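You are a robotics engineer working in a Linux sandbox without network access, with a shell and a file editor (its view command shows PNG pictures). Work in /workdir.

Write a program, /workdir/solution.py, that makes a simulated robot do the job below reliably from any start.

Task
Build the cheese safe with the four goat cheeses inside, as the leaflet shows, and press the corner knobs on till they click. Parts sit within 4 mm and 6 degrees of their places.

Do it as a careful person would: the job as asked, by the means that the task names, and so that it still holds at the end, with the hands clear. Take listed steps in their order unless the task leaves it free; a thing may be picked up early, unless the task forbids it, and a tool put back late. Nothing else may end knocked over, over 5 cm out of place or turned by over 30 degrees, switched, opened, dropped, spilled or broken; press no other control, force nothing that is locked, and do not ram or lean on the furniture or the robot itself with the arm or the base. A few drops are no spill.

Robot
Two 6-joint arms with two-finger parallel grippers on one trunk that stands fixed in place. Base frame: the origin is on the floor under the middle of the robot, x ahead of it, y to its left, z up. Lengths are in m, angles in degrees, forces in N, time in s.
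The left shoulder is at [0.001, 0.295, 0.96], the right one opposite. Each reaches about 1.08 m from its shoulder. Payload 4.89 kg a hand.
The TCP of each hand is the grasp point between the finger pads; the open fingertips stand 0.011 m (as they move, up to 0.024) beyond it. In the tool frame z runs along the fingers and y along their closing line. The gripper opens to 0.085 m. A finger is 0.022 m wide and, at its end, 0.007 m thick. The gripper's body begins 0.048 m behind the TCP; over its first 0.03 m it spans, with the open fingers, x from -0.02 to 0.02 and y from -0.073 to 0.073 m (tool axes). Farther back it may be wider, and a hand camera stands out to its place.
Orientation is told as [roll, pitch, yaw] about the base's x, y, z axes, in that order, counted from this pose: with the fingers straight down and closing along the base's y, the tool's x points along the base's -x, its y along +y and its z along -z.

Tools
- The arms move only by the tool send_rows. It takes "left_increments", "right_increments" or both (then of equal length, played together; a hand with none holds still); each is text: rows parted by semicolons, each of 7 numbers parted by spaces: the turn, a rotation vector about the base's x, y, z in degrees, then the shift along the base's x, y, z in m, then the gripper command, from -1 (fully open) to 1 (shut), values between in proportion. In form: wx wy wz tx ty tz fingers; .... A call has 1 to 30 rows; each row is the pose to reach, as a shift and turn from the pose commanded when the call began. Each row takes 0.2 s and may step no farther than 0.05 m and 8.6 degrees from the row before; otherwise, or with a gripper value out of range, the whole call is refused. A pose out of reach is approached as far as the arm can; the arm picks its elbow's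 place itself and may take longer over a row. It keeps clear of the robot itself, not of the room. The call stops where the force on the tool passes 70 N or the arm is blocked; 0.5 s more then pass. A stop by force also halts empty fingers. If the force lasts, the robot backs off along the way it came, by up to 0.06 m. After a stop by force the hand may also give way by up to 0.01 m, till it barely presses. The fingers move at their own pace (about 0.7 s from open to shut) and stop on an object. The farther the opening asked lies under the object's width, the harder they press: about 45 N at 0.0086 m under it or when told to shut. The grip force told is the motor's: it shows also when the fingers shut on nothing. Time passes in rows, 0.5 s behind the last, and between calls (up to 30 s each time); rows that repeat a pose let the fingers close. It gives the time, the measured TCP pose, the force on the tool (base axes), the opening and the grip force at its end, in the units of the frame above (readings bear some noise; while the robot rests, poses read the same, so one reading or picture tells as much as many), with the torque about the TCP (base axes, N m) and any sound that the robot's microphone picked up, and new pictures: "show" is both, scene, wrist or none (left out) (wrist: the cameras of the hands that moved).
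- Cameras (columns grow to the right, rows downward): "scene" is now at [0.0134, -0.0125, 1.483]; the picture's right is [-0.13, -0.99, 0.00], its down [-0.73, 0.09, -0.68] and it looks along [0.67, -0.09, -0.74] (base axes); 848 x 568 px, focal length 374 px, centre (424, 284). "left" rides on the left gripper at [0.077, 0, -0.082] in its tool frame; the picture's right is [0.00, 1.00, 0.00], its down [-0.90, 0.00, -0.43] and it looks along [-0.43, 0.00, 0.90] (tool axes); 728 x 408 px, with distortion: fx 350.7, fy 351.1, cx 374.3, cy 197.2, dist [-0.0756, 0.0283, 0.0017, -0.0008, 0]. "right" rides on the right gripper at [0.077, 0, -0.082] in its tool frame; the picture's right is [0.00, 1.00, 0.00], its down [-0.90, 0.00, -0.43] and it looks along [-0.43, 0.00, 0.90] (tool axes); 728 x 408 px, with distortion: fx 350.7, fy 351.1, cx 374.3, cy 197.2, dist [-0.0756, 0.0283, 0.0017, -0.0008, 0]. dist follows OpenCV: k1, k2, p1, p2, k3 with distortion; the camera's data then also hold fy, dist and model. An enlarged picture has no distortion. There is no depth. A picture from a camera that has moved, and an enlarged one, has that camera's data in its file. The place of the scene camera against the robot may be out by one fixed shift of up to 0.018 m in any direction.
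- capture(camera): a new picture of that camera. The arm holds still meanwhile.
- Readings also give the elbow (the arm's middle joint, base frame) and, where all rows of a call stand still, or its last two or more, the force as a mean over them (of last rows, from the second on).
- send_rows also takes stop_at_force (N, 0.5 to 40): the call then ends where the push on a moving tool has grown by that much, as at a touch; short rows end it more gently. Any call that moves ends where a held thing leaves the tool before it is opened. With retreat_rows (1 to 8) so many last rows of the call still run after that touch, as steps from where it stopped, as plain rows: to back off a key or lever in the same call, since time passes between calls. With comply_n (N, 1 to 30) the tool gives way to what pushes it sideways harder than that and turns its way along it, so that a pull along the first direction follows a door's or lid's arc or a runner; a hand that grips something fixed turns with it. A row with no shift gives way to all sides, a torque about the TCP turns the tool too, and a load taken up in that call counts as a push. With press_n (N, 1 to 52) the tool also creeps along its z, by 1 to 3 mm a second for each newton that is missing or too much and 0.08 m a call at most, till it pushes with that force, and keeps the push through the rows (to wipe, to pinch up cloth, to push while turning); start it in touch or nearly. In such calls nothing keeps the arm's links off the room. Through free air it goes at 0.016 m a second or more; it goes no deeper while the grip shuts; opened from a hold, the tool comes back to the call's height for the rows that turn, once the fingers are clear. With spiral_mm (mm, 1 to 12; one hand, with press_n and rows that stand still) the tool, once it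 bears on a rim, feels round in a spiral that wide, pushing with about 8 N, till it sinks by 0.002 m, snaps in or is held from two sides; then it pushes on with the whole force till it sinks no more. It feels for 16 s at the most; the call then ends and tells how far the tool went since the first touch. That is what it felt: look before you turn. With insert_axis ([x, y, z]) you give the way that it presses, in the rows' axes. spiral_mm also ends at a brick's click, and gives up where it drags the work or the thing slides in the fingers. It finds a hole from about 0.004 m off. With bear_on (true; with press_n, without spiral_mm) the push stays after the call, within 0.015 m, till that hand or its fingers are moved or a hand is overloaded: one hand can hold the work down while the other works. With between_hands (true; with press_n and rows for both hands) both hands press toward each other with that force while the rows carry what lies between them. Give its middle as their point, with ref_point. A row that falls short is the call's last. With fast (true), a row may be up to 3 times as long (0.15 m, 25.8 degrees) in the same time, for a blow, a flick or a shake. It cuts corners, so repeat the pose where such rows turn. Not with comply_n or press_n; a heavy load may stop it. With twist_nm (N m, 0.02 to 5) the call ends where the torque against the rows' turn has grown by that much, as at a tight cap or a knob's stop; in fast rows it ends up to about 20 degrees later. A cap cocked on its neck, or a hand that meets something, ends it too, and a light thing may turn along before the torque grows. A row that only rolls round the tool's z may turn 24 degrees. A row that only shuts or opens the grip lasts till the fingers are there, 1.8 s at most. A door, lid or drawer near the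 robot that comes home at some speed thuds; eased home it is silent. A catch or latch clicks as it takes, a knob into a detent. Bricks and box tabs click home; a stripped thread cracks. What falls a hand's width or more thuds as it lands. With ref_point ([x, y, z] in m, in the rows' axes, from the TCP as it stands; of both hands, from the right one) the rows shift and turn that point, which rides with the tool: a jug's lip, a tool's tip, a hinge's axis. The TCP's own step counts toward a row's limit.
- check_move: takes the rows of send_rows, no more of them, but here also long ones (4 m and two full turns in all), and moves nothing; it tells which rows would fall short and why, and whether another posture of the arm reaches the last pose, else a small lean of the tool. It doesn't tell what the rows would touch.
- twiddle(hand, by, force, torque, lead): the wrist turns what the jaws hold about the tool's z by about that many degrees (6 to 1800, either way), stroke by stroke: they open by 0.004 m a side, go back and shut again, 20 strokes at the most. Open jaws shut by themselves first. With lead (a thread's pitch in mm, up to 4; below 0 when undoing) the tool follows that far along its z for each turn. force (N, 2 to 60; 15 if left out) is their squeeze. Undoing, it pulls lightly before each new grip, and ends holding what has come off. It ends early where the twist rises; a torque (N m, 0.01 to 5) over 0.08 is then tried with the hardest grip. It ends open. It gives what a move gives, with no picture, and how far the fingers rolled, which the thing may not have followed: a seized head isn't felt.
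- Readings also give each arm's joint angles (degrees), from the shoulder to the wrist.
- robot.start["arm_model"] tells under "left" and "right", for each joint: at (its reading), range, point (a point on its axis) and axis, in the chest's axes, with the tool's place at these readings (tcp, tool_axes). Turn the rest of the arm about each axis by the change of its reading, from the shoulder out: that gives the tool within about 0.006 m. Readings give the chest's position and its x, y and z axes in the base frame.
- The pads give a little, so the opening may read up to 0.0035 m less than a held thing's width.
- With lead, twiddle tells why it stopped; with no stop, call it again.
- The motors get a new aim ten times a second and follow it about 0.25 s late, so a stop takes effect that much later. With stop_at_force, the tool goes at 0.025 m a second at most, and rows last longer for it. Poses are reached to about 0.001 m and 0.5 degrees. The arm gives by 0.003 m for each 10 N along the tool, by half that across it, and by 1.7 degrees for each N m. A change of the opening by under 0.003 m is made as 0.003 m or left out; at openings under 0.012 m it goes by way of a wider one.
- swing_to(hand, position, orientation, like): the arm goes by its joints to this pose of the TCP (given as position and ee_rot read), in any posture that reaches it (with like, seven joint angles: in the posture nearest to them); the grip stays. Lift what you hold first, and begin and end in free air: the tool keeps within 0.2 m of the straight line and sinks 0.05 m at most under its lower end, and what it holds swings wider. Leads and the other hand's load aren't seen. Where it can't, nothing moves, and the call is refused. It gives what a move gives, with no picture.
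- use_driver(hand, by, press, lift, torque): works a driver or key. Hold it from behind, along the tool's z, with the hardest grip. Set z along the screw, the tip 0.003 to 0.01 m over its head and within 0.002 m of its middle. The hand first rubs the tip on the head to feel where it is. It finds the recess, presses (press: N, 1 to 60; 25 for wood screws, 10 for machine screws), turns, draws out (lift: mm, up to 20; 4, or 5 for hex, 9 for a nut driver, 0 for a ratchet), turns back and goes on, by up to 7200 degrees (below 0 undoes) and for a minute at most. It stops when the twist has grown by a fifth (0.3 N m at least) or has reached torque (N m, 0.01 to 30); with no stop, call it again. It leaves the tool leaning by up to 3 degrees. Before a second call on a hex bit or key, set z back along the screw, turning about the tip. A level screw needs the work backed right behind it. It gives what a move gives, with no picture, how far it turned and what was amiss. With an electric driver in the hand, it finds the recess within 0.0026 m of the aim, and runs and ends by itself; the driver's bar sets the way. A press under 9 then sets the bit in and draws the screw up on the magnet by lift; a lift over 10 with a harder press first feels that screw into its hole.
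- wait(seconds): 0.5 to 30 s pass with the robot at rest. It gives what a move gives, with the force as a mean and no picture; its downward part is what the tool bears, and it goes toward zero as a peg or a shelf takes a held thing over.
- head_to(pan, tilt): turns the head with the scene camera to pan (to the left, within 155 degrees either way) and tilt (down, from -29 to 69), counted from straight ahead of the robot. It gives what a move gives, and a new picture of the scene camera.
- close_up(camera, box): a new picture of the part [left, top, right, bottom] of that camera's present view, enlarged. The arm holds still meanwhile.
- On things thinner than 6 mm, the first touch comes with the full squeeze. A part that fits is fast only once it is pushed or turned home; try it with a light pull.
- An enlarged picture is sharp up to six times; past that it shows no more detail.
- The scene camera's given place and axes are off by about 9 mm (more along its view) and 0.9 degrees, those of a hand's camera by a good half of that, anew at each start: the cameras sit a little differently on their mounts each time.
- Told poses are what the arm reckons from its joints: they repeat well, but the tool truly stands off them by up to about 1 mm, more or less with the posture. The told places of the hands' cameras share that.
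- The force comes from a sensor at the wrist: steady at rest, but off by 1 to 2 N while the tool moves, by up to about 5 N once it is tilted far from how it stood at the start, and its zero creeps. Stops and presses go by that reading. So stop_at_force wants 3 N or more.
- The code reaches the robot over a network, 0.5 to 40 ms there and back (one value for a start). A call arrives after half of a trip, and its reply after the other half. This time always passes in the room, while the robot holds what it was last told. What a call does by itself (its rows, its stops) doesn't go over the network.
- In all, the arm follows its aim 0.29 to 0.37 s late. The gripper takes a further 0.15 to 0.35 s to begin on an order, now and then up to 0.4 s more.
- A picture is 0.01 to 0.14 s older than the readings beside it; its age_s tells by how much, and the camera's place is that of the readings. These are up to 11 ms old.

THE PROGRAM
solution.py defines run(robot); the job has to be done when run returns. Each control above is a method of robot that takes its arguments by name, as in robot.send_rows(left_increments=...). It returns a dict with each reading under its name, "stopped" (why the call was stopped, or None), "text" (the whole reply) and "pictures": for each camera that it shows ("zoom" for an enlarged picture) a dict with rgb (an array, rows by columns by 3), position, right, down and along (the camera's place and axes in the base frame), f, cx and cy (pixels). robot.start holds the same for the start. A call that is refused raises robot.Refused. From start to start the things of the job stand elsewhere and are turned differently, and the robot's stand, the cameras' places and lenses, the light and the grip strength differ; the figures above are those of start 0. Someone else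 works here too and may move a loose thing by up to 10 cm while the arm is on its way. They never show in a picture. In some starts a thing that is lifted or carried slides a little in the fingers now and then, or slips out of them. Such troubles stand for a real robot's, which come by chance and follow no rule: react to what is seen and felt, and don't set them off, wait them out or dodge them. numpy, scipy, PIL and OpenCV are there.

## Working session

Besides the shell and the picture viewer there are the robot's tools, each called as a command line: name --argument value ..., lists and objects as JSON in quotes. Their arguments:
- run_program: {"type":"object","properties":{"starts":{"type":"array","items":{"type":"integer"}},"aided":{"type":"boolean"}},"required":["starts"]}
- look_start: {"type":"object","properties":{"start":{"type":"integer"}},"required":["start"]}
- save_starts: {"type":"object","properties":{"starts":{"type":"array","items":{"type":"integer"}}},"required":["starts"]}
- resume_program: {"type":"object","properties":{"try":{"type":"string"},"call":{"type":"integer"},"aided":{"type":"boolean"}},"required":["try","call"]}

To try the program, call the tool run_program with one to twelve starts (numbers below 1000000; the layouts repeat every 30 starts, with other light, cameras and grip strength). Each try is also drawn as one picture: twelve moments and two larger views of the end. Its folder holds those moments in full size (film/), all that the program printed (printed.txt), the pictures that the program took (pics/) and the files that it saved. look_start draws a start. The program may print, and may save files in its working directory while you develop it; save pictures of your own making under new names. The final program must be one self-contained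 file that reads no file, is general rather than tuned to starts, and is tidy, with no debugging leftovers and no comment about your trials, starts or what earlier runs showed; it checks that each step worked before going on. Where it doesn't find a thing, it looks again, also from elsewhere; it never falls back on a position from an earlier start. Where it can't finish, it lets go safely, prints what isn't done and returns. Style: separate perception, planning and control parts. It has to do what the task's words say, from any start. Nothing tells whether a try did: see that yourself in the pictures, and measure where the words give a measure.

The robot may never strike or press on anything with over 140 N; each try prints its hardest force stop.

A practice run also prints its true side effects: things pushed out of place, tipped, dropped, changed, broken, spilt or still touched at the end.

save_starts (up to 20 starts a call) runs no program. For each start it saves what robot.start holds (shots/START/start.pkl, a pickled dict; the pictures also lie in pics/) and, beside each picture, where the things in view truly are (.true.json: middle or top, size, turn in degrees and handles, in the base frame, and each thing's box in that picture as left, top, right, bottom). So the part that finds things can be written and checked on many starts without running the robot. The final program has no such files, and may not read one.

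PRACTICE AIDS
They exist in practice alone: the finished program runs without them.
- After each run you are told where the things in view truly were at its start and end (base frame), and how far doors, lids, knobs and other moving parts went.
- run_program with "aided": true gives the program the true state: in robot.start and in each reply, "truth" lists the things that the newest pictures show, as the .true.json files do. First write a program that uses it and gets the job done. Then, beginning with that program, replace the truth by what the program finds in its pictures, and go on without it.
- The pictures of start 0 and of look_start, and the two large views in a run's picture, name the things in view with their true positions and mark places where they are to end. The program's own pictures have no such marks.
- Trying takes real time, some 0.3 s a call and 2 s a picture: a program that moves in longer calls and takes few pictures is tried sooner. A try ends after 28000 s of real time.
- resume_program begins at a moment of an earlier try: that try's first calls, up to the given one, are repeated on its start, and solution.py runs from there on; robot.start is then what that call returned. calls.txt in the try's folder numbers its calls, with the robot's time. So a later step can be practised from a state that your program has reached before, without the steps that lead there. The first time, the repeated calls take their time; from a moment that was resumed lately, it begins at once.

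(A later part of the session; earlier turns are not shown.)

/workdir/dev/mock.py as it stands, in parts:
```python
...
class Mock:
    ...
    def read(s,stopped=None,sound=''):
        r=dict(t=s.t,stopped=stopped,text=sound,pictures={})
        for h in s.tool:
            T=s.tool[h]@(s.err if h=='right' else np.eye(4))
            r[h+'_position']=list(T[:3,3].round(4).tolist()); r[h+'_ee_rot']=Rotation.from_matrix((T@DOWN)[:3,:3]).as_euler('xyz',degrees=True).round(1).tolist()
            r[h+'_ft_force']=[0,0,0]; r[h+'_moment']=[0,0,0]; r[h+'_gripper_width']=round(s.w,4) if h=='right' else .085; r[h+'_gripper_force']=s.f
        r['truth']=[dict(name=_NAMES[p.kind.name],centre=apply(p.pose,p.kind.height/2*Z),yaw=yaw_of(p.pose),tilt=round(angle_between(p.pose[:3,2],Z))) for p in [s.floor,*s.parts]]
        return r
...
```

```bash
cd /workdir; cat dev/mock.py dev/harness.py dev/build.py dev/lib.py dev/tools.py dev/data.py
```

```text
"""A crude offline stand-in for the robot (flat rendering, no dynamics), to shake out logic errors."""
import sys,os,glob,json,pickle
exec(''.join(open(f).read() for f in sorted(glob.glob('/workdir/src/*.py')))+open('/workdir/dev/harness.py').read()+"\n_RESUME=''\n")
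LAYOUT={RACK:[(-.3,.105,0)],CHEESE:[(u,-.105,0) for u in(.15,.23,.31,.39)],POST:[(u,v,0) for u in(.145,.2) for v in(-.035,.025)],PANEL:[(u,-.061,90) for u in(-.418,-.362,-.306)],FRONT:[(-.25,-.061,90)],ROOF:[(.34,.05,0)],KNOB:[(u,v,0) for u in(-.14,-.195) for v in(-.107,-.047)]}
COL={FLOOR:(215,150,70),RACK:(215,180,120),CHEESE:(225,225,210),POST:(220,185,110),PANEL:(50,110,85),FRONT:(150,40,35),ROOF:(220,190,115),KNOB:(70,38,25)}
DARK=(60,35,25)
def painted(k):
    out=[(s,COL[k]) for s in k.shape.solids]
    if k is ROOF: out=[out[0]]+[(s,DARK) for s,c in out[1:]]
    if k is FRONT: out[-2]=(out[-2][0],(220,215,190)); out[-1]=(out[-1][0],(200,160,60))
    for i,m in enumerate(k.shape.marks): out.append((Solid(np.vstack([m+[0,0,1e-4],m-[0,0,1e-3]])),(50,55,60) if k is FLOOR and i==0 else DARK))
    return out
PAINT={k:painted(k) for k in COL}
class Mock:
    class Refused(Exception): pass
    def __init__(s,n,events=()):
        s.st=st=pickle.load(open(f'/workdir/shots/{n}/start.pkl','rb')); s.rng=np.random.default_rng(n); s.events=list(events); s.n=0
        t=[t for t in json.load(open(f'/workdir/shots/{n}/pics/000_scene.true.json'))['things'] if 'floor' in t['name']][0]
        s.F=F=shift([*t['centre'][:2],0.742])@turn(t['yaw']*Z); s.floor=Part(FLOOR,F)
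        s.parts=[Part(k,F@shift([u,v,0])@turn(a*Z)) for k,L in LAYOUT.items() for u,v,a in L]
        s.static=[(block(.7,.32,-.05,-.004),(200,140,70),F@shift([0,.1,0])),(box((-.46,.46),(-.146,.184),(-.004,0)),(125,128,135),F)]
        s.static+=[(so,DARK,p.pose) for p in s.parts if p.kind.stand for so in p.kind.stand.solids]
        s.tool={h:frame(Rotation.from_euler('xyz',st[h+'_ee_rot'],degrees=True).as_matrix(),st[h+'_position'])@DOWN for h in('left','right')}
        s.w=0.085; s.f=0; s.held=None; s.t=0; s.err=np.eye(4); s.clicked=set()
        s.cam=inverse(s.tool['right'])@View(st['pictures']['right']).told
        s.mount=shift(s.rng.normal(0,.003,3))@turn(s.rng.normal(0,.3,3)); s.smount=shift(s.rng.normal(0,.005,3))@turn(s.rng.normal(0,.5,3))
        s.start={**st,**s.read()}; s.rays={}
    def read(s,stopped=None,sound=''):
        r=dict(t=s.t,stopped=stopped,text=sound,pictures={})
        for h in s.tool:
            T=s.tool[h]@(s.err if h=='right' else np.eye(4))
            r[h+'_position']=list(T[:3,3].round(4).tolist()); r[h+'_ee_rot']=Rotation.from_matrix((T@DOWN)[:3,:3]).as_euler('xyz',degrees=True).round(1).tolist()
            r[h+'_ft_force']=[0,0,0]; r[h+'_moment']=[0,0,0]; r[h+'_gripper_width']=round(s.w,4) if h=='right' else .085; r[h+'_gripper_force']=s.f
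        r['truth']=[dict(name=_NAMES[p.kind.name],centre=apply(p.pose,p.kind.height/2*Z),yaw=yaw_of(p.pose),tilt=round(angle_between(p.pose[:3,2],Z))) for p in [s.floor,*s.parts]]
        return r
    def render(s,pic,told,mount,extra):
        v=View({**pic,'position':told[:3,3],'right':told[:3,0],'down':told[:3,1],'along':told[:3,2]},mount); W,H=v.size
        if W not in s.rays:
            xy=(np.dstack(np.meshgrid(np.arange(W),np.arange(H)))-v.middle)/v.focal
            if v.distortion is not None: xy=cv2.undistortPoints(xy.reshape(-1,1,2),np.eye(3),np.array(v.distortion,float)).reshape(H,W,2)
            s.rays[W]=np.dstack([xy,np.ones((H,W))]).astype(np.float32)
        R=s.rays[W]; im=np.zeros((H,W,3),np.float32)+(110,60,50); dep=np.full((H,W),9.,np.float32)
        for so,col,T in s.static+[(so,c,p.pose) for p in [s.floor,*s.parts] for so,c in PAINT[p.kind]]+extra:
            L=inverse(v.pose)@T; c=apply(L,so.corners)
            if c[:,2].max()<0.01: continue
            if c[:,2].min()<0.02: x0,y0,x1,y1=0,0,W,H
            else: px=v.pixels(c); m=3+0.04*np.ptp(px,axis=0).max(); x0,y0=np.maximum(px.min(0)-m,0).astype(int); x1,y1=np.minimum(px.max(0)+m,(W,H)).astype(int)
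            if x1<=x0 or y1<=y0: continue
            n=(so.planes[:,:3]@L[:3,:3].T).astype(np.float32); d=(so.planes[:,3]-n@L[:3,3]).astype(np.float32)
            rate=R[y0:y1,x0:x1]@n.T; rate[np.abs(rate)<1e-9]=1e-9; t=-d/rate
            en=np.where(rate<0,t,-1); k=en.argmax(-1); en=en.max(-1); hit=(en<np.where(rate>0,t,9).min(-1))&(en>0)&(en<dep[y0:y1,x0:x1])
            sh=0.68+0.32*(so.planes[:,:3]@T[:3,:3].T)@unit(np.array([-.45,.2,.87]))
            dep[y0:y1,x0:x1][hit]=en[hit]; im[y0:y1,x0:x1][hit]=sh[k[hit]][:,None]*col
        im=cv2.GaussianBlur(im,(0,0),0.8)+s.rng.normal(0,1.5,im.shape)
        return {**pic,'rgb':im.clip(0,255).astype(np.uint8),'position':told[:3,3],'right':told[:3,0],'down':told[:3,1],'along':told[:3,2]}
    def tick(s):
        s.n+=1
        for e in list(s.events):
            if e(s): s.events.remove(e)
    def capture(s,camera):
        s.tick(); pic=s.st['pictures'][camera]; T=s.tool['right']@s.err
        p=s.render(pic,View(pic).told,s.smount,[]) if camera=='scene' else s.render(pic,T@s.cam,s.mount,[(so,(30,30,30),T) for so in fingers(round(s.w,3)).solids])
        return dict(stopped=None,text='',pictures={camera:p},truth=s.read()['truth'])
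    def head_to(s,pan,tilt): return s.capture('scene')
    def wait(s,seconds): return s.read()
    def support(s,p):
        """The height at which the part comes to rest where it is, and the slot's pose if it's over one."""
        k=p.kind
        for sl in k.slots:
            for a in np.arange(0,360,k.symmetry) if k.symmetry else [yaw_of(inverse(s.floor.pose@sl)@p.pose)]:
                S=s.floor.pose@sl@turn(a*Z); low=k.body.corners[k.body.corners[:,2]<1e-4]
                miss=np.linalg.norm((apply(S,low)-apply(p.pose,low))[:,:2],axis=1).max()
                if miss<0.0018 or (not k.travel and miss<0.01): return S[2,3],(S if k.travel else None)
                if miss<0.01: return S[2,3]+k.travel,None
        inside=np.abs(apply(inverse(s.floor.pose),p.pose[:3,3])[:2]).max()<0.095
        return 0.742+(max(0.03,*[q.pose[2,3]-.742+.01 for q in s.parts if q.kind in(RACK,ROOF) and q is not p and distance(q.pose,s.floor.pose)<.16]+[0]) if inside else 0),None
    def send_rows(s,left_increments=None,right_increments=None,**kw):
        s.tick(); h='left' if left_increments else 'right'; rows=np.array([[float(x) for x in r.split()] for r in (left_increments or right_increments).split(';')])
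        A=prev=s.tool[h]; assert len(rows)<=30 and np.abs(rows[:,6]).max()<=1; stopped=None; sound=''
        for r in rows:
            B=displaced(A,r[:3],r[3:6]); a,d=difference(prev,B)
            if np.linalg.norm(a)>8.6 or np.linalg.norm(d)>0.05: raise s.Refused('row too long')
            prev=B
        s.t+=0.2*len(rows)+0.7
        if h=='left': s.tool[h]=B; return s.read()
        if np.abs(rows[:,:6]).max()>1e-4: s.err=shift(s.rng.normal(0,.0002,3))@turn(s.rng.normal(0,.1,3))
        want=(1-rows[-1,6])/2*.085
        if s.held and want>s.held[0].kind.hold.width+.001: s.drop()
        for r in rows:
            B=displaced(A,r[:3],r[3:6]); T=B@s.err
            if s.held:
                p,G=s.held; old=p.pose; p.pose=T@inverse(G); z,S=s.support(p); sinking=p.pose[2,3]<old[2,3]-0.001 and np.linalg.norm((p.pose-old)[:2,3])<0.004
                if p.kind is KNOB and S is not None and id(p) not in s.clicked and sinking and p.pose[2,3]<z+0.003:
                    if kw.get('stop_at_force',70)<15: z+=0.003
                    else: s.clicked.add(id(p)); sound='sound: a click'
                if p.pose[2,3]<z-0.0005 and sinking:
                    B=raised(B,z-p.pose[2,3]); p.pose=raised(p.pose,z-p.pose[2,3]); stopped='stopped: the force on the tool changed'
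            s.tool[h]=B; T=B@s.err
            pts=apply(T,hand(round(max(s.w,want),3)).skin)
            for q in [s.floor,*s.parts]:
                if not(s.held and q is s.held[0]) and q.kind.body.gap(apply(inverse(q.pose),pts)).min()<-0.001: print('MOCK: hand touches',q.kind.name,'call',s.n)
            if stopped: break
        if not s.held:
            s.w=want; s.f=0 if want>0.001 else 45
            for p in s.parts:
                c=apply(inverse(T)@p.pose,p.kind.hold.height*Z)
                if want<p.kind.hold.width and np.linalg.norm(c)<0.022 and abs(c[1])<0.012:
                    p.pose=shift(-c[1]*T[:3,1])@p.pose; s.held=(p,inverse(p.pose)@T); s.w=p.kind.hold.width; s.f=5 if want else 45
        return s.read(stopped,sound)
    def drop(s):
        p=s.held[0]; s.held=None; z,S=s.support(p); hz=p.pose[2,3]
        p.pose=levelled(p.pose) if S is None else S.copy(); p.pose[2,3]=hz if p.kind is KNOB and S is not None and id(p) not in s.clicked and hz<z+.011 else z
    def report(s):
        bad=[]
        for p in s.parts:
            d=min(distance(p.pose,s.floor.pose@sl) for sl in p.kind.slots)
            if d>0.003: bad.append((p.kind.name,round(d,3)))
        print('MOCK RESULT',bad or 'all in place','clicks',len(s.clicked))
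if __name__=='__main__':
    os.makedirs('/tmp/mock',exist_ok=True); os.chdir('/tmp/mock'); ev=[]
    if len(sys.argv)>2: exec(open('/workdir/dev/events.py').read()); ev=eval(sys.argv[2])
    m=Mock(int(sys.argv[1]),ev); run(m); m.report()


# ---- development harness ----
import pickle as _pk, time as _time, traceback as _tb, base64 as _b64, zlib as _zl
np.set_printoptions(precision=4,suppress=True,linewidth=250)
_KINDS={k.name:k for k in (FLOOR,*LEAFLET_STEPS)}
_NAMES={'rack':'drying rack','cheese':'goat cheese','post':'grooved post','gauze panel':'gauze panel','front panel':'front panel','roof':'safe roof','knob':'corner knob','floor':'cheese safe floor'}
class _S: n=0; log=None; truth=[]; verbose=False; notes=[]; t=0; quiet=False; cpu=0
def _log(*a,show=False):
    s=' '.join(str(x) for x in a)
    if _S.log: _S.log.write(s+'\n'); _S.log.flush()
    if (show or _S.verbose) and not _S.quiet: print(s)
def _d(a,b):
    r,v=difference(a,b); R=a[:3,:3].T
    return '(%.1f %.1f %.1f mm; %.1f %.1f %.1f)'%(*(1000*R@v),*(R@r))
def _true(name,pose,kind=None):
    k=_KINDS[name]; c=apply(pose,k.height/2*Z)
    T=[t for t in _S.truth if t['name']==_NAMES[name]]
    if not T: return ''
    t=min(T,key=lambda t:np.linalg.norm(c-t['centre']))
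    e=1000*pose[:3,:3].T@(c-t['centre'])
    return 'err(%.1f %.1f %.1f; yaw %.1f tilt %s)'%(*e,(yaw_of(pose)-t['yaw']+180)%360-180,t['tilt'])
def _state(b):
    w=b.world
    return dict(mount=b.arm.mount,opening=b.arm.opening,board=(w.board.pose,w.board.xs,w.board.ys),floor=w.floor,built=[(k.name,s) for k,s in w.built],
                loose=[(p.kind.name,p.pose) for p in w.loose],stands=[(p.kind.name,p.pose) for p in w.stands],kin=b.kinematics.__dict__)
def _restore(b,s):
    b.kinematics.__dict__.update(s['kin']); b.arm.mount=s['mount']; b.arm.opening=s['opening']
    w=b.world=World(Area(*s['board'])); w.floor=s['floor']; b.planner=Planner(b.kinematics,w)
    w.built=[(_KINDS[k],i) for k,i in s['built']]; w.loose=[Part(_KINDS[k],p) for k,p in s['loose']]; w.stands=[Part(_KINDS[k],p) for k,p in s['stands']]
def note(tag,*a):
    _S.notes.append((_S.n,tag,*a))
    if tag=='checkpoint':
        if _S.rec: _pk.dump(('checkpoint',_S.n,_state(a[0])),_S.rec); _S.rec.flush()
        _log('== call',_S.n,'t %.0f cpu %.0f'%(_S.t,_time.process_time()),'built',len(a[0].world.built))
    elif tag=='mount': _log('mount',_d(np.eye(4),a[0]),'q %.2f'%a[1].quality,'floor',a[1].pose[:3,3],_true('floor',a[1].pose),show=True)
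    elif tag=='surveyed':
        w=a[0]; _log('found',{k.name[:5]:len(w.loose_parts(k)) for k in LEAFLET_STEPS},show=True)
        for p in w.loose: _log('  ',p.kind.name,(inverse(w.floor)@p.pose)[:3,3],round(yaw_of(inverse(w.floor)@p.pose),1),_true(p.kind.name,p.pose))
    elif tag=='loose': _log(' loose',a[0],'q %.2f/%.0f'%(a[1].quality,a[1].length),_d(a[2],a[1].pose),_true(a[0],a[1].pose))
    elif tag=='placed': _log(' placed',a[0],a[3],'q %.2f/%.0f'%(a[1].quality,a[1].length),_d(a[2],a[1].pose),_true(a[0],a[2]))
    elif tag=='held':
        job,held,tool,w=a; name=job.kind.name
        _log(' held',name,'q %.2f/%.0f'%(held.quality,held.length),'vs grip',_d(tool@inverse(job.grip),held.pose),_true(name,held.pose))
    elif tag=='safe':
        safe,job,tool=a
        _log(' safe q %.2f/%.0f'%(safe.quality,safe.length),_true('floor',safe.pose),'part vs seat',_d(safe.pose@job.seat,tool@inverse(job.grip)))
    elif tag=='route': pass
    else: _log(' ',tag,*[round(float(x),4) if isinstance(x,(float,np.floating)) else x for x in a],show=False)
_S.rec=None
class _Recorder:
    def __init__(s,robot):
        s._r=robot; s.start=robot.start; s.Refused=robot.Refused; s._save('start',{},robot.start)
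    def _save(s,name,kw,r):
        if r.get('truth'): _S.truth=r['truth']
        _S.t=r.get('t',_S.t)
        if _S.rec:
            q=dict(r); q['pictures']={c:{**p,'rgb':cv2.imencode('.png',np.ascontiguousarray(p['rgb']),[cv2.IMWRITE_PNG_COMPRESSION,1])[1]} for c,p in (r.get('pictures') or {}).items()}
            _pk.dump((name,kw,q),_S.rec); _S.rec.flush()
        if 'right_position' in r and name!='start':
            ex=[l for l in r['text'].split('\n') if not l.startswith(('left_','right_','chest','head','t:','right joints','left joints','stopped'))]
            rows=kw.get('right_increments','').split(';')
            _log('   #%d %.1f %s n%d'%(_S.n,r['t'],name,len(rows)),{k:v for k,v in kw.items() if 'incr' not in k} or '',r['right_position'],r['right_ee_rot'],'F',r['right_ft_force'],'M',r['right_moment'],'w',r['right_gripper_width'],r['right_gripper_force'],(r['stopped'] or '')[:90],ex or '')
        elif name!='start': _log('   #%d %s'%(_S.n,name))
    def __getattr__(s,name):
        def call(**kw):
            _S.n+=1
            r=getattr(s._r,name)(**kw); s._save(name,kw,r); return r
        return call
_run=run
def run(robot):
    _S.log=open('log.txt','w'); _S.rec=open('rec.pkl','wb')
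    if _RESUME:
        state=_pk.loads(_zl.decompress(_b64.b64decode(_RESUME)))
        Builder.survey=lambda b:_restore(b,state); Builder.PARKED=Arm(robot,'left').pose
        robot.start.setdefault('arm_model',None); Kinematics.__init__=lambda *a:None
    try: _run(_Recorder(robot))
    except Exception: _log(_tb.format_exc(),show=True)
    _log('end: calls',_S.n,'t',_S.t,'cpu %.0f'%_time.process_time(),show=True)
"""python dev/build.py final | dev [--resume TRY CALL] [--patch file]"""
import glob,sys,re,pickle,base64,zlib
src=''.join(open(f).read() for f in sorted(glob.glob('/workdir/src/*.py')))
a=sys.argv[1:]
if a[0]=='final':
    src=''.join(l for l in src.splitlines(True) if not re.match(r'\s*note\(',l))
else:
    res=''
    if '--resume' in a:
        i=a.index('--resume'); f=open(f'/workdir/runs/{a[i+1]}/rec.pkl','rb'); st=None
        while True:
            try: e=pickle.load(f)
            except EOFError: break
            if e[0]=='checkpoint' and e[1]==int(a[i+2]): st=e[2]
        res=base64.b64encode(zlib.compress(pickle.dumps(st))).decode(); assert st
    src+=open('/workdir/dev/harness.py').read()+f'\n_RESUME={res!r}\n'
    if '--patch' in a: src+=open(a[a.index('--patch')+1]).read()
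compile(src,'solution.py','exec'); open('/workdir/solution.py','w').write(src); print(len(src.splitlines()),'lines')
import glob as _g
exec(''.join(open(f).read() for f in sorted(_g.glob('/workdir/src/*.py'))+['/workdir/dev/tools.py']))
import json
NAMES={'rack':'drying rack','cheese':'goat cheese','post':'grooved post','gauze panel':'gauze panel','front panel':'front panel','roof':'safe roof','knob':'corner knob','floor':'cheese safe floor'}
def tpose(t): return shift([*t['centre'][:2],0.742])@turn(t['yaw']*Z)
LAYOUT={RACK:[(-.3,.105,0)],CHEESE:[(u,-.105,0) for u in(.15,.23,.31,.39)],POST:[(u,v,0) for u in(.145,.2) for v in(-.035,.025)],PANEL:[(u,-.061,90) for u in(-.418,-.362,-.306)],FRONT:[(-.25,-.061,90)],ROOF:[(.34,.05,0)],KNOB:[(u,v,0) for u in(-.14,-.195) for v in(-.107,-.047)]}
def true_world(F):
    w=World(Area(F,(-.55,.55),(-.146,.184)))
    for k,L in LAYOUT.items():
        for u,v,a in L:
            p=F@shift([u,v,0])@turn(a*Z); w.loose.append(Part(k,p))
            if k.stand: w.stands.append(Part(k,p))
    return w
import pickle,glob,sys,time,os
from PIL import Image
np.set_printoptions(precision=4,suppress=True,linewidth=200)
def loadpic(p): return pickle.load(open(p,'rb'))
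def overlay(view,bodies,name=None,scale=2,others=(),crop=None):
    im=cv2.resize(view.rgb.astype(np.uint8),None,fx=scale,fy=scale,interpolation=cv2.INTER_CUBIC)
    for sh,T in bodies:
        e=EdgeSamples(view,sh,T,others,0.001,count=600)
        if not len(e.points): continue
        m,t=e.match(np.zeros(len(e.points)),max(1,0.0004/e.pixel))
        for o,mm,tt in zip(e.origins,m,t):
            c=(0,255,0) if tt>0.12 and abs(mm)<max(1,0.0004/e.pixel) else (255,0,255)
            cv2.circle(im,tuple(np.round(((o+0.5)*scale-0.5)*16).astype(int)),12,c,-1,cv2.LINE_AA,4)
    if crop: im=im[crop[1]*scale:crop[3]*scale,crop[0]*scale:crop[2]*scale]
    if name: Image.fromarray(im).save(name)
    return im
def sheet(ims,cols,name):
    h=max(i.shape[0] for i in ims);w=max(i.shape[1] for i in ims);rows=(len(ims)+cols-1)//cols
    W=np.zeros((h*rows,w*cols,3),np.uint8)
    for k,i in enumerate(ims): W[h*(k//cols):h*(k//cols)+i.shape[0],w*(k%cols):w*(k%cols)+i.shape[1]]=i
    Image.fromarray(W).save(name)
def backproject(view,px,z):
    xy=(np.array(px,float)-view.middle)/view.focal
    if view.distortion is not None:
        xy=cv2.undistortPoints(xy.reshape(-1,1,2),np.eye(3),np.array(view.distortion)).reshape(xy.shape)
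    d=np.concatenate([xy,np.ones(xy.shape[:-1]+(1,))],-1)@view.pose[:3,:3].T
    o=view.pose[:3,3]
    return o+d*((z-o[2])/d[...,2:])
def rectify(view,T,xr,yr,res):
    xs=np.arange(*xr,res);ys=np.arange(*yr,res)[::-1]
    P=np.dstack([*np.meshgrid(xs,ys),np.zeros((len(ys),len(xs)))])
    return cv2.remap(view.rgb,view.project(apply(T,P)).astype(np.float32),None,cv2.INTER_CUBIC).clip(0,255).astype(np.uint8)
def escore(sh,T,views,others=(),wmm=0.25):
    tot=[]
    for v in views:
        e=EdgeSamples(v,sh,T,others,0.001,count=600)
        if len(e.points)<5: continue
        m,t=e.match(np.zeros(len(e.points)),max(0.6,wmm*1e-3/e.pixel)); tot.append(t.mean())
    return np.mean(tot)
def tune(fn,par,items,spread,steps=(0.0006,0.0003,0.00015),keys=None,others=()):
    """items: list of (pose, views)"""
    par=dict(par); items=[list(i) for i in items]
    for st in steps:
        for rep in range(2):
            sh=fn(**par)
            for it in items: it[0]=fit_shape(sh,it[0],it[1],spread,others,reaches=(0.002,0.001)).pose
            for k in keys or par:
                c=[par[k]+d*st for d in(-2,-1,0,1,2)]
                sc=[]
                for x in c:
                    try: s=fn(**{**par,k:x}); sc.append(np.mean([escore(s,T,V,others,max(0.2,st*700)) for T,V in items]))
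                    except Exception as ex: sc.append(0)
                par[k]=c[int(np.argmax(sc))]
    return {k:round(float(v),5) for k,v in par.items()},[i[0] for i in items]
NOTES=[]
def note(*a): NOTES.append(a)
def records(run):
    f=open(f'/workdir/runs/{run}/rec.pkl','rb'); out=[]; cps={}
    while True:
        try: e=pickle.load(f)
        except EOFError: break
        if e[0]=='checkpoint': cps[e[1]]=e[2]
        else: out.append(e)
    return out,cps
def told(r,h='right'): return frame(Rotation.from_euler('xyz',r[h+'_ee_rot'],degrees=True).as_matrix(),r[h+'_position'])@DOWN
def recview(R,n,mount=np.eye(4),cam='right'):
    p=dict(R[n][2]['pictures'][cam]); p['rgb']=cv2.imdecode(p['rgb'],1)
    r=[e[2] for e in R[:n+1] if 'right_position' in e[2]][-1]
    v=View(p,mount,[(fingers(round(r['right_gripper_width'],3)),told(r))] if cam!='scene' else ()); v.tool=told(r); v.truth=R[n][2].get('truth'); return v
exec(open('/workdir/dev/lib.py').read())
def wview(p,M=np.eye(4)):
    p=loadpic(p)
    T=p['tool'] if 'tool' in p else frame(Rotation.from_euler('xyz',p['rot'],degrees=True).as_matrix(),p['tcp'])@DOWN
    v=View(p,M,[(fingers(round(p.get('width',0.085),3)),T)]); v.tool=T; v.truth=p.get('truth'); return v
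def floor_of(tr): return tpose([t for t in tr if 'floor' in t['name']][0])
def load006(s):
    vs=[wview(f'/workdir/runs/006_start{s}/{n}.pkl') for n in('s0','s1','s2')]
    F=floor_of(sum([v.truth for v in vs],[]))
    def posed(v): return F@shift(v[:3])@turn(v[3:6])
    def mounted(v): return shift(v[6:9])@turn(v[9:])
    def sample(v,r):
        for w in vs: w.mount=mounted(v)
        return [EdgeSamples(w,FLOOR.shape,posed(v),(),r) for w in vs]
    v,q,l=adjust(sample,lambda v,g:g.predicted(posed(v),g.view.told@mounted(v)),(.0007,.0007,.0005,.2,.2,.3,.006,.006,.006,.7,.7,.7),(0.02,0.012,0.005,0.002,0.001))
    for w in vs: w.mount=mounted(v)
    near={n:wview(f'/workdir/runs/006_start{s}/{n}.pkl',mounted(v)) for n in('post','pan','knob','rack','ch1','ch2','ch3','ch4')}
    return levelled(posed(v)),vs,near
def load008(s):
    R,c=records(f'008_start{s}'); st=c[12]
    return st['floor'],[recview(R,n,st['mount']) for n in(4,6,8,10,12)],R,c
```

```bash
cd /workdir; python - <<'E'
import re
p='dev/mock.py'; s=open(p).read()
s=s.replace("for i,m in enumerate(k.shape.marks): out.append(","for i,m in enumerate(m for m in k.shape.marks if len(m)>2): out.append(")
open(p,'w').write(s)
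E
time python dev/mock.py 0; grep -v '^   #' /tmp/mock/log.txt | head -150
```

```text
mount (0.2 0.4 1.2 mm; 0.1 -0.1 0.1) q 0.99 floor [ 0.8289 -0.2669  0.7429] err(0.0 0.1 0.9; yaw 90.0 tilt 0)
found {'rack': 1, 'chees': 4, 'post': 4, 'gauze': 3, 'front': 1, 'roof': 1, 'knob': 4}
The cheese safe is built.
end: calls 182 t 246.09999999999988 cpu 141
MOCK RESULT all in place clicks 4
  board [0.0, 0.67]
mount (0.2 0.4 1.2 mm; 0.1 -0.1 0.1) q 0.99 floor [ 0.8289 -0.2669  0.7429] err(0.0 0.1 0.9; yaw 90.0 tilt 0)
  board [0.01, 0.82]
  facings roof [763] False
  found roof 1 0.8011 3037.5749
  facings rack [1861, -612] False
  found rack 1 0.8359 6509.3783
  facings cheese [196] False
  found cheese 1 0.9867 450.0
  facings cheese [178] False
  found cheese 2 1.0 396.0
  facings cheese [127] False
  found cheese 2 0.9138 348.0
  facings cheese [151] False
  found cheese 2 0.9828 348.0
  facings front panel [868, 642] [np.float64(0.3), 0.0]
  found front panel 1 0.8644 2760.8051
  facings gauze panel [367] False
  found gauze panel 1 0.8093 1416.0
  facings gauze panel [498] False
  found gauze panel 2 0.9023 1413.0
  facings gauze panel [537] False
  found gauze panel 2 0.9247 1434.0
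  facings post [398, 218, 101, 258] False
  found post 1 0.8841 1191.0
  facings post [355, 271, 69, 146] False
  found post 2 0.8485 1188.0
  facings post [359, 273, 116, 196] False
  found post 2 0.9075 1005.0
  facings post [338, 218, 12, 126] False
  found post 2 0.9054 951.0
  facings knob [90] False
  found knob 1 1.0 201.0
  facings knob [90] False
  found knob 2 1.0 201.0
  facings knob [92] False
  found knob 2 1.0 204.0
  facings knob [76] False
  found knob 2 1.0 168.0
  label [np.float64(0.2959915397069982), 0.0]
found {'rack': 1, 'chees': 4, 'post': 4, 'gauze': 3, 'front': 1, 'roof': 1, 'knob': 4}
   roof [ 0.3399  0.0501 -0.0002] -0.0 err(-0.2 0.2 0.7; yaw 0.0 tilt 0)
   rack [-0.3001  0.1052  0.0001] -0.0 err(-0.2 0.1 1.0; yaw 0.0 tilt 0)
   cheese [ 0.2299 -0.1051 -0.0001] -0.0 err(-0.2 0.0 0.7; yaw 0.0 tilt 0)
   cheese [ 0.31   -0.105  -0.0002] -0.0 err(-0.0 0.1 0.7; yaw 0.0 tilt 0)
   cheese [ 0.1494 -0.1053 -0.    ] -0.0 err(-0.7 -0.3 0.9; yaw 0.0 tilt 0)
   cheese [ 0.3901 -0.105  -0.0002] -0.0 err(0.1 0.1 0.7; yaw 0.0 tilt 0)
   front panel [-0.2501 -0.0611 -0.    ] 89.9 err(-0.1 0.2 0.8; yaw -0.1 tilt 0)
   gauze panel [-0.3061 -0.0607 -0.0002] 90.0 err(0.2 0.2 0.6; yaw -0.0 tilt 0)
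   gauze panel [-0.3621 -0.0607 -0.0001] 89.9 err(0.2 0.2 0.7; yaw -0.0 tilt 0)
   gauze panel [-0.418  -0.0607 -0.0001] 90.0 err(0.1 0.1 0.8; yaw -0.0 tilt 0)
   post [ 0.1451 -0.0349  0.    ] -0.0 err(-0.0 0.1 0.9; yaw -0.0 tilt 0)
   post [0.1451 0.025  0.    ] -0.4 err(-0.1 0.1 0.9; yaw -0.4 tilt 0)
   post [ 0.1999 -0.0351  0.0001] -0.2 err(-0.2 0.0 1.0; yaw -0.2 tilt 0)
   post [0.2   0.025 0.   ] 0.0 err(-0.1 0.1 0.9; yaw 0.0 tilt 0)
   knob [-0.1401 -0.0469  0.    ] -0.0 err(-0.1 0.0 0.9; yaw 0.0 tilt 0)
   knob [-0.195  -0.047   0.0001] -0.0 err(-0.1 0.0 0.9; yaw 0.0 tilt 0)
   knob [-0.1951 -0.1069  0.    ] -0.0 err(-0.2 0.0 0.9; yaw 0.0 tilt 0)
   knob [-0.1401 -0.107   0.    ] -0.0 err(-0.2 -0.1 0.9; yaw 0.0 tilt 0)
== call 12 t 13 cpu 12 built 0
  job rack 0 0 105 0 0.0084
  facings rack [1786, -1153] False
 loose rack q 0.91/5015 (0.2 0.2 -0.1 mm; 0.0 0.0 -0.0) err(-0.0 0.3 0.8; yaw 0.0 tilt 0)
 held rack q 0.90/5483 vs grip (0.0 -0.0 0.1 mm; -0.0 0.1 0.1) err(-0.0 0.2 0.9; yaw -0.0 tilt 0)
 safe q 1.00/1327 err(-0.0 0.2 0.9; yaw -0.0 tilt 0) part vs seat (0.3 -0.6 12.0 mm; -0.1 0.1 0.3)
  gap rack (0, 0) 0.0
 placed rack 0 q 0.84/5004 (0.1 0.2 -0.0 mm; 0.1 -0.0 0.1) err(-0.2 -0.0 0.9; yaw -0.1 tilt 0)
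== call 21 t 24 cpu 17 built 1
  job cheese 3 0 135 0 7.9904
  facings cheese [133] False
 loose cheese q 0.94/342 (0.5 0.5 -0.1 mm; 0.0 0.0 -0.0) err(-0.2 0.2 0.7; yaw 0.0 tilt 0)
 held cheese q 0.98/333 vs grip (-0.0 0.1 0.1 mm; 0.0 0.0 0.0) err(-0.2 0.3 0.8; yaw -0.2 tilt 0)
 safe q 1.00/1071 err(-0.2 0.2 0.9; yaw 0.0 tilt 0) part vs seat (0.3 0.2 12.0 mm; -0.1 0.2 0.1)
  gap cheese (0, 0) -0.0
 placed cheese 3 q 0.98/288 (0.0 -0.0 -0.2 mm; -0.0 0.0 -0.0) err(-0.2 0.3 0.9; yaw -0.2 tilt 0)
== call 30 t 35 cpu 40 built 2
  job cheese 1 0 135 0 6.4873
  facings cheese [133] False
 loose cheese q 0.94/342 (-0.1 0.2 -0.1 mm; 0.0 0.0 -0.0) err(-0.3 0.2 0.7; yaw 0.0 tilt 0)
 held cheese q 0.99/432 vs grip (0.1 -0.1 0.1 mm; 0.0 0.0 -0.0) err(-0.2 0.3 0.8; yaw 0.1 tilt 0)
 safe q 1.00/1435 err(-0.1 0.2 0.8; yaw 0.0 tilt 0) part vs seat (0.1 -0.3 12.4 mm; 0.0 -0.2 -0.0)
  gap cheese (0, 0) 0.0
 placed cheese 1 q 0.98/342 (0.1 0.1 -0.1 mm; -0.0 0.0 0.0) err(-0.2 0.2 0.8; yaw -0.2 tilt 0)
 placed cheese 3 q 0.98/189 (-0.1 0.0 -0.1 mm; 0.0 0.0 0.0) err(-0.2 0.3 0.8; yaw -0.2 tilt 0)
== call 39 t 47 cpu 47 built 3
  job cheese 2 0 45 10 22.6306
  facings cheese [150] False
 loose cheese q 1.00/333 (0.3 0.2 -0.1 mm; 0.0 0.0 -0.0) err(0.3 0.3 0.6; yaw 0.0 tilt 0)
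 held cheese q 0.99/279 vs grip (-0.1 -0.2 0.3 mm; 0.0 0.0 -0.0) err(0.3 0.2 0.8; yaw 0.1 tilt 0)
 safe q 0.96/881 err(0.1 0.0 1.0; yaw 0.0 tilt 0) part vs seat (-0.2 0.1 12.0 mm; -0.1 -0.1 0.2)
  gap cheese (0, 0) -0.0001
 placed cheese 1 q 0.97/411 (0.3 0.0 -0.3 mm; 0.0 -0.0 0.0) err(-0.0 0.0 0.9; yaw -0.2 tilt 0)
 placed cheese 2 q 0.99/261 (0.4 0.1 -0.3 mm; 0.0 -0.0 0.0) err(-0.1 0.1 0.9; yaw 0.2 tilt 0)
 placed cheese 3 q 0.99/411 (0.1 -0.0 -0.2 mm; 0.0 -0.0 0.0) err(-0.0 0.1 1.0; yaw -0.2 tilt 0)
== call 48 t 60 cpu 67 built 4
  job cheese 0 0 45 25 34.1338
  facings cheese [140] False
 loose cheese q 0.98/324 (0.1 0.0 -0.1 mm; 0.0 0.0 -0.0) err(0.2 0.2 0.6; yaw 0.0 tilt 0)
 held cheese q 0.89/345 vs grip (-0.1 -0.2 0.2 mm; 0.0 -0.0 -0.0) err(0.1 -0.0 0.8; yaw -0.2 tilt 0)
 safe q 1.00/2226 err(-0.1 -0.1 0.8; yaw 0.0 tilt 0) part vs seat (0.3 -0.1 12.4 mm; -0.1 -0.1 0.0)
  gap cheese (0, 0) 0.0001
 placed cheese 0 q 0.99/234 (-0.3 -0.3 -0.1 mm; 0.0 -0.0 0.0) err(0.4 0.3 0.8; yaw -0.0 tilt 0)
 placed cheese 1 q 0.97/117 (0.4 0.1 0.0 mm; -0.0 0.0 -0.0) err(-0.2 -0.2 0.8; yaw -0.2 tilt 0)
 placed cheese 2 q 1.00/108 (0.4 0.2 -0.2 mm; -0.0 -0.0 -0.0) err(-0.3 -0.1 0.8; yaw 0.2 tilt 0)
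 placed cheese 3 q 1.00/117 (0.2 0.1 -0.1 mm; 0.0 -0.0 0.0) err(-0.2 -0.1 0.8; yaw -0.1 tilt 0)
== call 57 t 73 cpu 81 built 5
  job post 0 0 0 10 12.3873
  facings post [170, 30, -25, 113] False
 loose post q 0.91/477 (0.2 -0.1 0.0 mm; 0.0 0.0 0.7) err(0.1 -0.0 0.9; yaw 0.3 tilt 0)
 held post q 0.90/622 vs grip (-0.2 -0.3 -0.0 mm; -0.1 0.2 0.0) err(0.2 0.0 0.9; yaw 0.4 tilt 0)
 safe q 1.00/1059 err(0.0 -0.0 1.0; yaw 0.0 tilt 0) part vs seat (-0.7 -0.6 31.4 mm; -0.2 0.2 0.0)
  gap post (0, 0) -0.0001
 placed post 0 q 0.90/417 (-0.1 -0.0 0.2 mm; 0.0 0.0 -0.5) err(-0.1 -0.1 1.0; yaw -0.0 tilt 0)
== call 66 t 85 cpu 87 built 6
  job post 3 0 0 5 36.4733
  facings post [150, 56, 21, 117] False
 loose post q 0.94/387 (0.4 -0.1 0.0 mm; 0.0 0.0 -0.0) err(0.2 -0.1 1.0; yaw -0.2 tilt 0)
 held post q 0.91/581 vs grip (-0.1 -0.3 0.0 mm; -0.1 0.0 0.0) err(0.1 -0.0 0.9; yaw 0.1 tilt 0)
 safe q 1.00/1093 err(-0.0 -0.1 0.9; yaw -0.1 tilt 0) part vs seat (-0.3 -0.8 30.8 mm; -0.1 0.0 0.2)
  gap post (0, 0) 0.0002
 placed post 0 q 0.68/606 (0.0 -0.2 -0.1 mm; 0.0 0.0 0.2) err(0.0 -0.1 0.8; yaw 0.0 tilt 0)
 placed post 3 q 0.87/393 (-0.1 -0.1 0.3 mm; -0.0 -0.0 -0.3) err(0.1 -0.0 0.9; yaw 0.0 tilt 0)
== call 75 t 99 cpu 97 built 7
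  job post 1 0 270 -15 46.709
  facings post [160, 102, 34, 92] False
 loose post q 0.95/396 (0.1 -0.5 0.0 mm; 0.0 0.0 0.4) err(-0.0 -0.4 0.9; yaw 0.4 tilt 0)
 held post q 0.95/681 vs grip (0.1 0.0 -0.0 mm; 0.0 -0.1 -0.2) err(-0.1 -0.4 0.9; yaw 0.5 tilt 0)
 safe q 1.00/871 err(0.4 0.0 0.9; yaw -0.0 tilt 0) part vs seat (-0.5 0.4 31.0 mm; 0.0 0.3 -0.3)
  gap post (0, 0) 0.0
 placed post 0 q 0.00/0 (0.0 0.0 0.0 mm; -0.0 0.0 0.0) err(0.4 -0.2 1.1; yaw 0.0 tilt 0)
 placed post 1 q 0.98/360 (0.0 0.1 -0.2 mm; 0.0 -0.0 -0.3) err(-0.1 -0.4 1.1; yaw 0.0 tilt 0)
 placed post 3 q 0.00/0 (0.0 0.0 0.0 mm; 0.0 -0.0 0.0) err(0.2 0.3 1.0; yaw 0.0 tilt 0)
== call 84 t 111 cpu 100 built 8
  job post 2 0 90 -5 88.2107
  facings post [142, 89, 5, 50] False
 loose post q 0.93/375 (0.1 0.0 0.0 mm; 0.0 0.0 0.3) err(0.1 0.2 0.9; yaw 0.3 tilt 0)
 held post q 0.98/509 vs grip (0.2 0.3 -0.2 mm; -0.0 -0.0 -0.0) err(0.0 0.5 0.7; yaw 0.2 tilt 0)
 safe q 0.90/2052 err(0.0 -0.2 0.8; yaw 0.0 tilt 0) part vs seat (-0.1 0.1 31.1 mm; -0.1 -0.0 -0.0)
  gap post (0, 0) -0.0001
 placed post 0 q 0.83/87 (-0.0 -0.0 -0.0 mm; -0.0 -0.0 0.0) err(0.0 -0.3 0.6; yaw 0.0 tilt 0)
 placed post 1 q 0.61/486 (0.0 -0.0 0.0 mm; -0.0 0.0 0.2) err(-0.2 -0.0 0.7; yaw 0.0 tilt 0)
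 placed post 2 q 0.95/354 (0.0 -0.0 0.0 mm; -0.0 -0.0 -0.1) err(-0.0 0.2 0.9; yaw 0.0 tilt 0)
 placed post 3 q 0.86/849 (-0.0 0.1 0.1 mm; 0.0 -0.0 0.1) err(0.3 0.0 0.8; yaw 0.0 tilt 0)
== call 94 t 127 cpu 103 built 9
  job gauze panel 2 180 180 0 0.0057
  facings gauze panel [244] False
 loose gauze panel q 0.86/784 (-0.4 -0.1 0.1 mm; 0.0 0.0 0.0) err(-0.2 0.1 0.7; yaw 0.0 tilt 0)
 held gauze panel q 0.87/701 vs grip (0.2 0.0 0.1 mm; -0.0 -0.1 -0.1) err(-0.2 0.1 0.8; yaw -0.0 tilt 0)
 safe q 0.86/2177 err(0.0 0.1 0.9; yaw 0.0 tilt 0) part vs seat (0.1 -0.3 150.2 mm; -0.1 -0.1 -0.2)
  gap gauze panel (0, 0) -0.0
real	1m44.113s
user	2m14.604s
sys	0m6.370s
```

```bash
cd /workdir; python dev/build.py dev; mkdir -p /tmp/mocksrc && cp -r src dev /tmp/mocksrc/; sed -i 's#/workdir/src#/tmp/mocksrc/src#; s#/workdir/dev#/tmp/mocksrc/dev#g; s#/tmp/mock'"'"'#/tmp/mock/'"'"'+sys.argv[1]#g' /tmp/mocksrc/dev/mock.py; grep -n "tmp/mock" /tmp/mocksrc/dev/mock.py | cut -c1-200
(export OMP_NUM_THREADS=1 OPENBLAS_NUM_THREADS=1; for n in $(seq 1 29); do echo "== $n"; nice -n 19 python /tmp/mocksrc/dev/mock.py $n; rm -f /tmp/mock/$n/rec.pkl; done > /tmp/mockall.txt 2>&1 &)
```

```text
1811 lines
3:exec(''.join(open(f).read() for f in sorted(glob.glob('/tmp/mocksrc/src/*.py')))+open('/tmp/mocksrc/dev/harness.py').read()+"\n_RESUME=''\n")
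120:    os.makedirs('/tmp/mock/'+sys.argv[1],exist_ok=True); os.chdir('/tmp/mock/'+sys.argv[1]); ev=[]
121:    if len(sys.argv)>2: exec(open('/tmp/mocksrc/dev/events.py').read()); ev=eval(sys.argv[2])
```

run_program --starts '[304,305,306]' --aided true

```text
start 304: the program ran to its end; ended at 223 s after 125 calls; force stops 0; side effects: none; picture: runs/009_start304/film.png
truly, at the start (base frame, m): cheese safe floor middle [0.831, -0.281, 0.757], turned -45.0 degrees; drying rack middle [0.693, 0.006, 0.776], turned -45.0 degrees; goat cheese middle [0.863, -0.461, 0.753], turned -45.0 degrees; goat cheese middle [0.919, -0.517, 0.753], turned -45.0 degrees; goat cheese middle [0.976, -0.574, 0.753], turned -45.0 degrees; goat cheese middle [1.033, -0.63, 0.753], turned -45.0 degrees; grooved post middle [0.909, -0.408, 0.82], turned -45.0 degrees; grooved post middle [0.948, -0.447, 0.82], turned -45.0 degrees; grooved post middle [0.951, -0.365, 0.82], turned -45.0 degrees; grooved post middle [0.99, -0.404, 0.82], turned -45.0 degrees; gauze panel middle [0.491, -0.029, 0.801], turned 45.0 degrees; gauze panel middle [0.531, -0.069, 0.801], turned 45.0 degrees; gauze panel middle [0.57, -0.108, 0.801], turned 45.0 degrees; front panel middle [0.614, -0.151, 0.801], turned 45.0 degrees; safe roof middle [1.107, -0.485, 0.762], turned -45.0 degrees; corner knob middle [0.616, -0.219, 0.753], turned -45.0 degrees
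truly, at the end (base frame, m): cheese safe floor middle [0.79, -0.337, 0.757], turned -53.0 degrees; drying rack middle [0.791, -0.336, 0.806], turned -53.0 degrees; goat cheese middle [0.796, -0.29, 0.794], turned -53.0 degrees; goat cheese middle [0.784, -0.383, 0.794], turned -53.0 degrees; goat cheese middle [0.836, -0.343, 0.794], turned -53.0 degrees; goat cheese middle [0.743, -0.33, 0.794], turned -53.0 degrees; grooved post middle [0.846, -0.47, 0.821], turned -53.0 degrees; grooved post middle [0.878, -0.519, 0.821], turned -53.0 degrees; grooved post middle [0.804, -0.232, 0.831], turned -142.0 degrees; grooved post middle [0.685, -0.322, 0.831], turned -53.0 degrees; gauze panel middle [0.488, -0.041, 0.801], turned 37.0 degrees; gauze panel middle [0.522, -0.086, 0.801], turned 37.0 degrees; gauze panel middle [0.556, -0.13, 0.801], turned 37.0 degrees; front panel middle [0.593, -0.179, 0.801], turned 37.0 degrees; safe roof middle [1.036, -0.577, 0.762], turned -53.0 degrees; corner knob middle [0.586, -0.247, 0.753], turned -53.0 degrees
mount (-0.1 -6.6 -1.7 mm; -0.1 0.0 -0.0) q 0.88 floor [ 0.8313 -0.2801  0.7376] err(0.9 0.4 -4.4; yaw 90.2 tilt 0)
found {'rack': 1, 'chees': 4, 'post': 4, 'gauze': 3, 'front': 1, 'roof': 1, 'knob': 4}
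Trying again: no post can be reached.
Trying again: no post can be reached.
Trying again: no post can be reached.
Trying again: no post can be reached.
Trying again: no post can be reached.
Trying again: no post can be reached.
Trying again: no post can be reached.
Trying again: no post can be reached.
Stopped because no post can be reached. Not in place: 2 x post, 3 x gauze panel, 1 x front panel, 1 x roof, 4 x knob.
end: calls 125 t 223.1 cpu 46

start 305: the program ran to its end; ended at 415 s after 202 calls; force stops 0; side effects: none; picture: runs/009_start305/film.png
truly, at the start (base frame, m): cheese safe floor middle [0.812, -0.265, 0.757], turned -44.0 degrees; drying rack middle [0.671, 0.02, 0.776], turned -44.0 degrees; goat cheese middle [0.847, -0.445, 0.753], turned -44.0 degrees; goat cheese middle [0.904, -0.501, 0.753], turned -44.0 degrees; goat cheese middle [0.961, -0.556, 0.753], turned -44.0 degrees; goat cheese middle [1.019, -0.612, 0.753], turned -44.0 degrees; grooved post middle [0.892, -0.391, 0.82], turned -44.0 degrees; grooved post middle [0.931, -0.43, 0.82], turned -44.0 degrees; grooved post middle [0.934, -0.348, 0.82], turned -44.0 degrees; grooved post middle [0.973, -0.387, 0.82], turned -44.0 degrees; gauze panel middle [0.47, -0.018, 0.801], turned 46.0 degrees; gauze panel middle [0.51, -0.057, 0.801], turned 46.0 degrees; gauze panel middle [0.55, -0.096, 0.801], turned 46.0 degrees; front panel middle [0.594, -0.138, 0.801], turned 46.0 degrees; safe roof middle [1.091, -0.466, 0.762], turned -44.0 degrees; corner knob middle [0.597, -0.206, 0.753], turned -44.0 degrees
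truly, at the end (base frame, m): cheese safe floor middle [0.813, -0.265, 0.757], turned -44.0 degrees; drying rack middle [0.813, -0.265, 0.806], turned -44.0 degrees; goat cheese middle [0.812, -0.218, 0.794], turned -44.0 degrees; goat cheese middle [0.766, -0.265, 0.794], turned -45.0 degrees; grooved post middle [0.919, -0.263, 0.831], turned 136.0 degrees; grooved post middle [0.811, -0.159, 0.831], turned -134.0 degrees; grooved post middle [0.814, -0.371, 0.831], turned 46.0 degrees; grooved post middle [0.707, -0.266, 0.831], turned -44.0 degrees; gauze panel middle [0.759, -0.212, 0.831], turned 46.0 degrees; gauze panel middle [0.866, -0.317, 0.831], turned 46.0 degrees; gauze panel middle [0.865, -0.211, 0.831], turned 136.0 degrees; front panel middle [0.757, -0.323, 0.831], turned -44.0 degrees; safe roof middle [0.813, -0.265, 0.91], turned -44.0 degrees; corner knob middle [0.707, -0.266, 0.912], turned -44.0 degrees; corner knob middle [0.918, -0.263, 0.912], turned -46.0 degrees; corner knob middle [0.814, -0.371, 0.912], turned -45.0 degrees
mount (0.7 1.2 -3.6 mm; 0.0 0.4 0.1) q 0.89 floor [ 0.8114 -0.2651  0.7431] err(-0.5 0.3 1.1; yaw 89.7 tilt 0)
found {'rack': 1, 'chees': 4, 'post': 4, 'gauze': 3, 'front': 1, 'roof': 1, 'knob': 4}
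Trying again: the cheese has slipped out of the fingers.
The cheese safe is built.
end: calls 202 t 415.5 cpu 53

start 306: the program ran to its end; ended at 394 s after 185 calls; force stops 0; side effects: none; picture: runs/009_start306/film.png
truly, at the start (base frame, m): cheese safe floor middle [0.814, -0.262, 0.757], turned -46.0 degrees; drying rack middle [0.678, 0.026, 0.776], turned -46.0 degrees; goat cheese middle [0.844, -0.442, 0.753], turned -46.0 degrees; goat cheese middle [0.9, -0.499, 0.753], turned -46.0 degrees; goat cheese middle [0.956, -0.556, 0.753], turned -46.0 degrees; goat cheese middle [1.012, -0.614, 0.753], turned -46.0 degrees; grooved post middle [0.89, -0.39, 0.82], turned -46.0 degrees; grooved post middle [0.928, -0.429, 0.82], turned -46.0 degrees; grooved post middle [0.933, -0.348, 0.82], turned -46.0 degrees; grooved post middle [0.971, -0.387, 0.82], turned -46.0 degrees; gauze panel middle [0.477, -0.006, 0.801], turned 44.0 degrees; gauze panel middle [0.516, -0.046, 0.801], turned 44.0 degrees; gauze panel middle [0.555, -0.086, 0.801], turned 44.0 degrees; front panel middle [0.598, -0.13, 0.801], turned 44.0 degrees; safe roof middle [1.087, -0.469, 0.762], turned -46.0 degrees; corner knob middle [0.6, -0.198, 0.753], turned -46.0 degrees
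truly, at the end (base frame, m): cheese safe floor middle [0.814, -0.262, 0.757], turned -46.0 degrees; drying rack middle [0.814, -0.261, 0.806], turned -46.0 degrees; goat cheese middle [0.814, -0.215, 0.794], turned -46.0 degrees; goat cheese middle [0.813, -0.308, 0.794], turned -46.0 degrees; goat cheese middle [0.86, -0.262, 0.794], turned -45.0 degrees; goat cheese middle [0.767, -0.261, 0.794], turned -46.0 degrees; grooved post middle [0.92, -0.262, 0.831], turned 134.0 degrees; grooved post middle [0.815, -0.155, 0.831], turned -135.0 degrees; grooved post middle [0.813, -0.368, 0.831], turned 44.0 degrees; grooved post middle [0.708, -0.26, 0.831], turned -45.0 degrees; gauze panel middle [0.761, -0.208, 0.831], turned 45.0 degrees; gauze panel middle [0.866, -0.315, 0.831], turned 44.0 degrees; gauze panel middle [0.867, -0.209, 0.831], turned 134.0 degrees; front panel middle [0.757, -0.318, 0.831], turned -46.0 degrees; safe roof middle [0.814, -0.262, 0.91], turned -45.0 degrees; corner knob middle [0.707, -0.26, 0.912], turned -45.0 degrees
mount (-2.7 -0.3 -8.7 mm; -0.5 0.0 -0.0) q 0.88 floor [ 0.8128 -0.2624  0.7402] err(-1.1 0.5 -1.8; yaw 90.5 tilt 0)
found {'rack': 1, 'chees': 4, 'post': 4, 'gauze': 3, 'front': 1, 'roof': 1, 'knob': 4}
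The cheese safe is built.
end: calls 185 t 393.9 cpu 49
```

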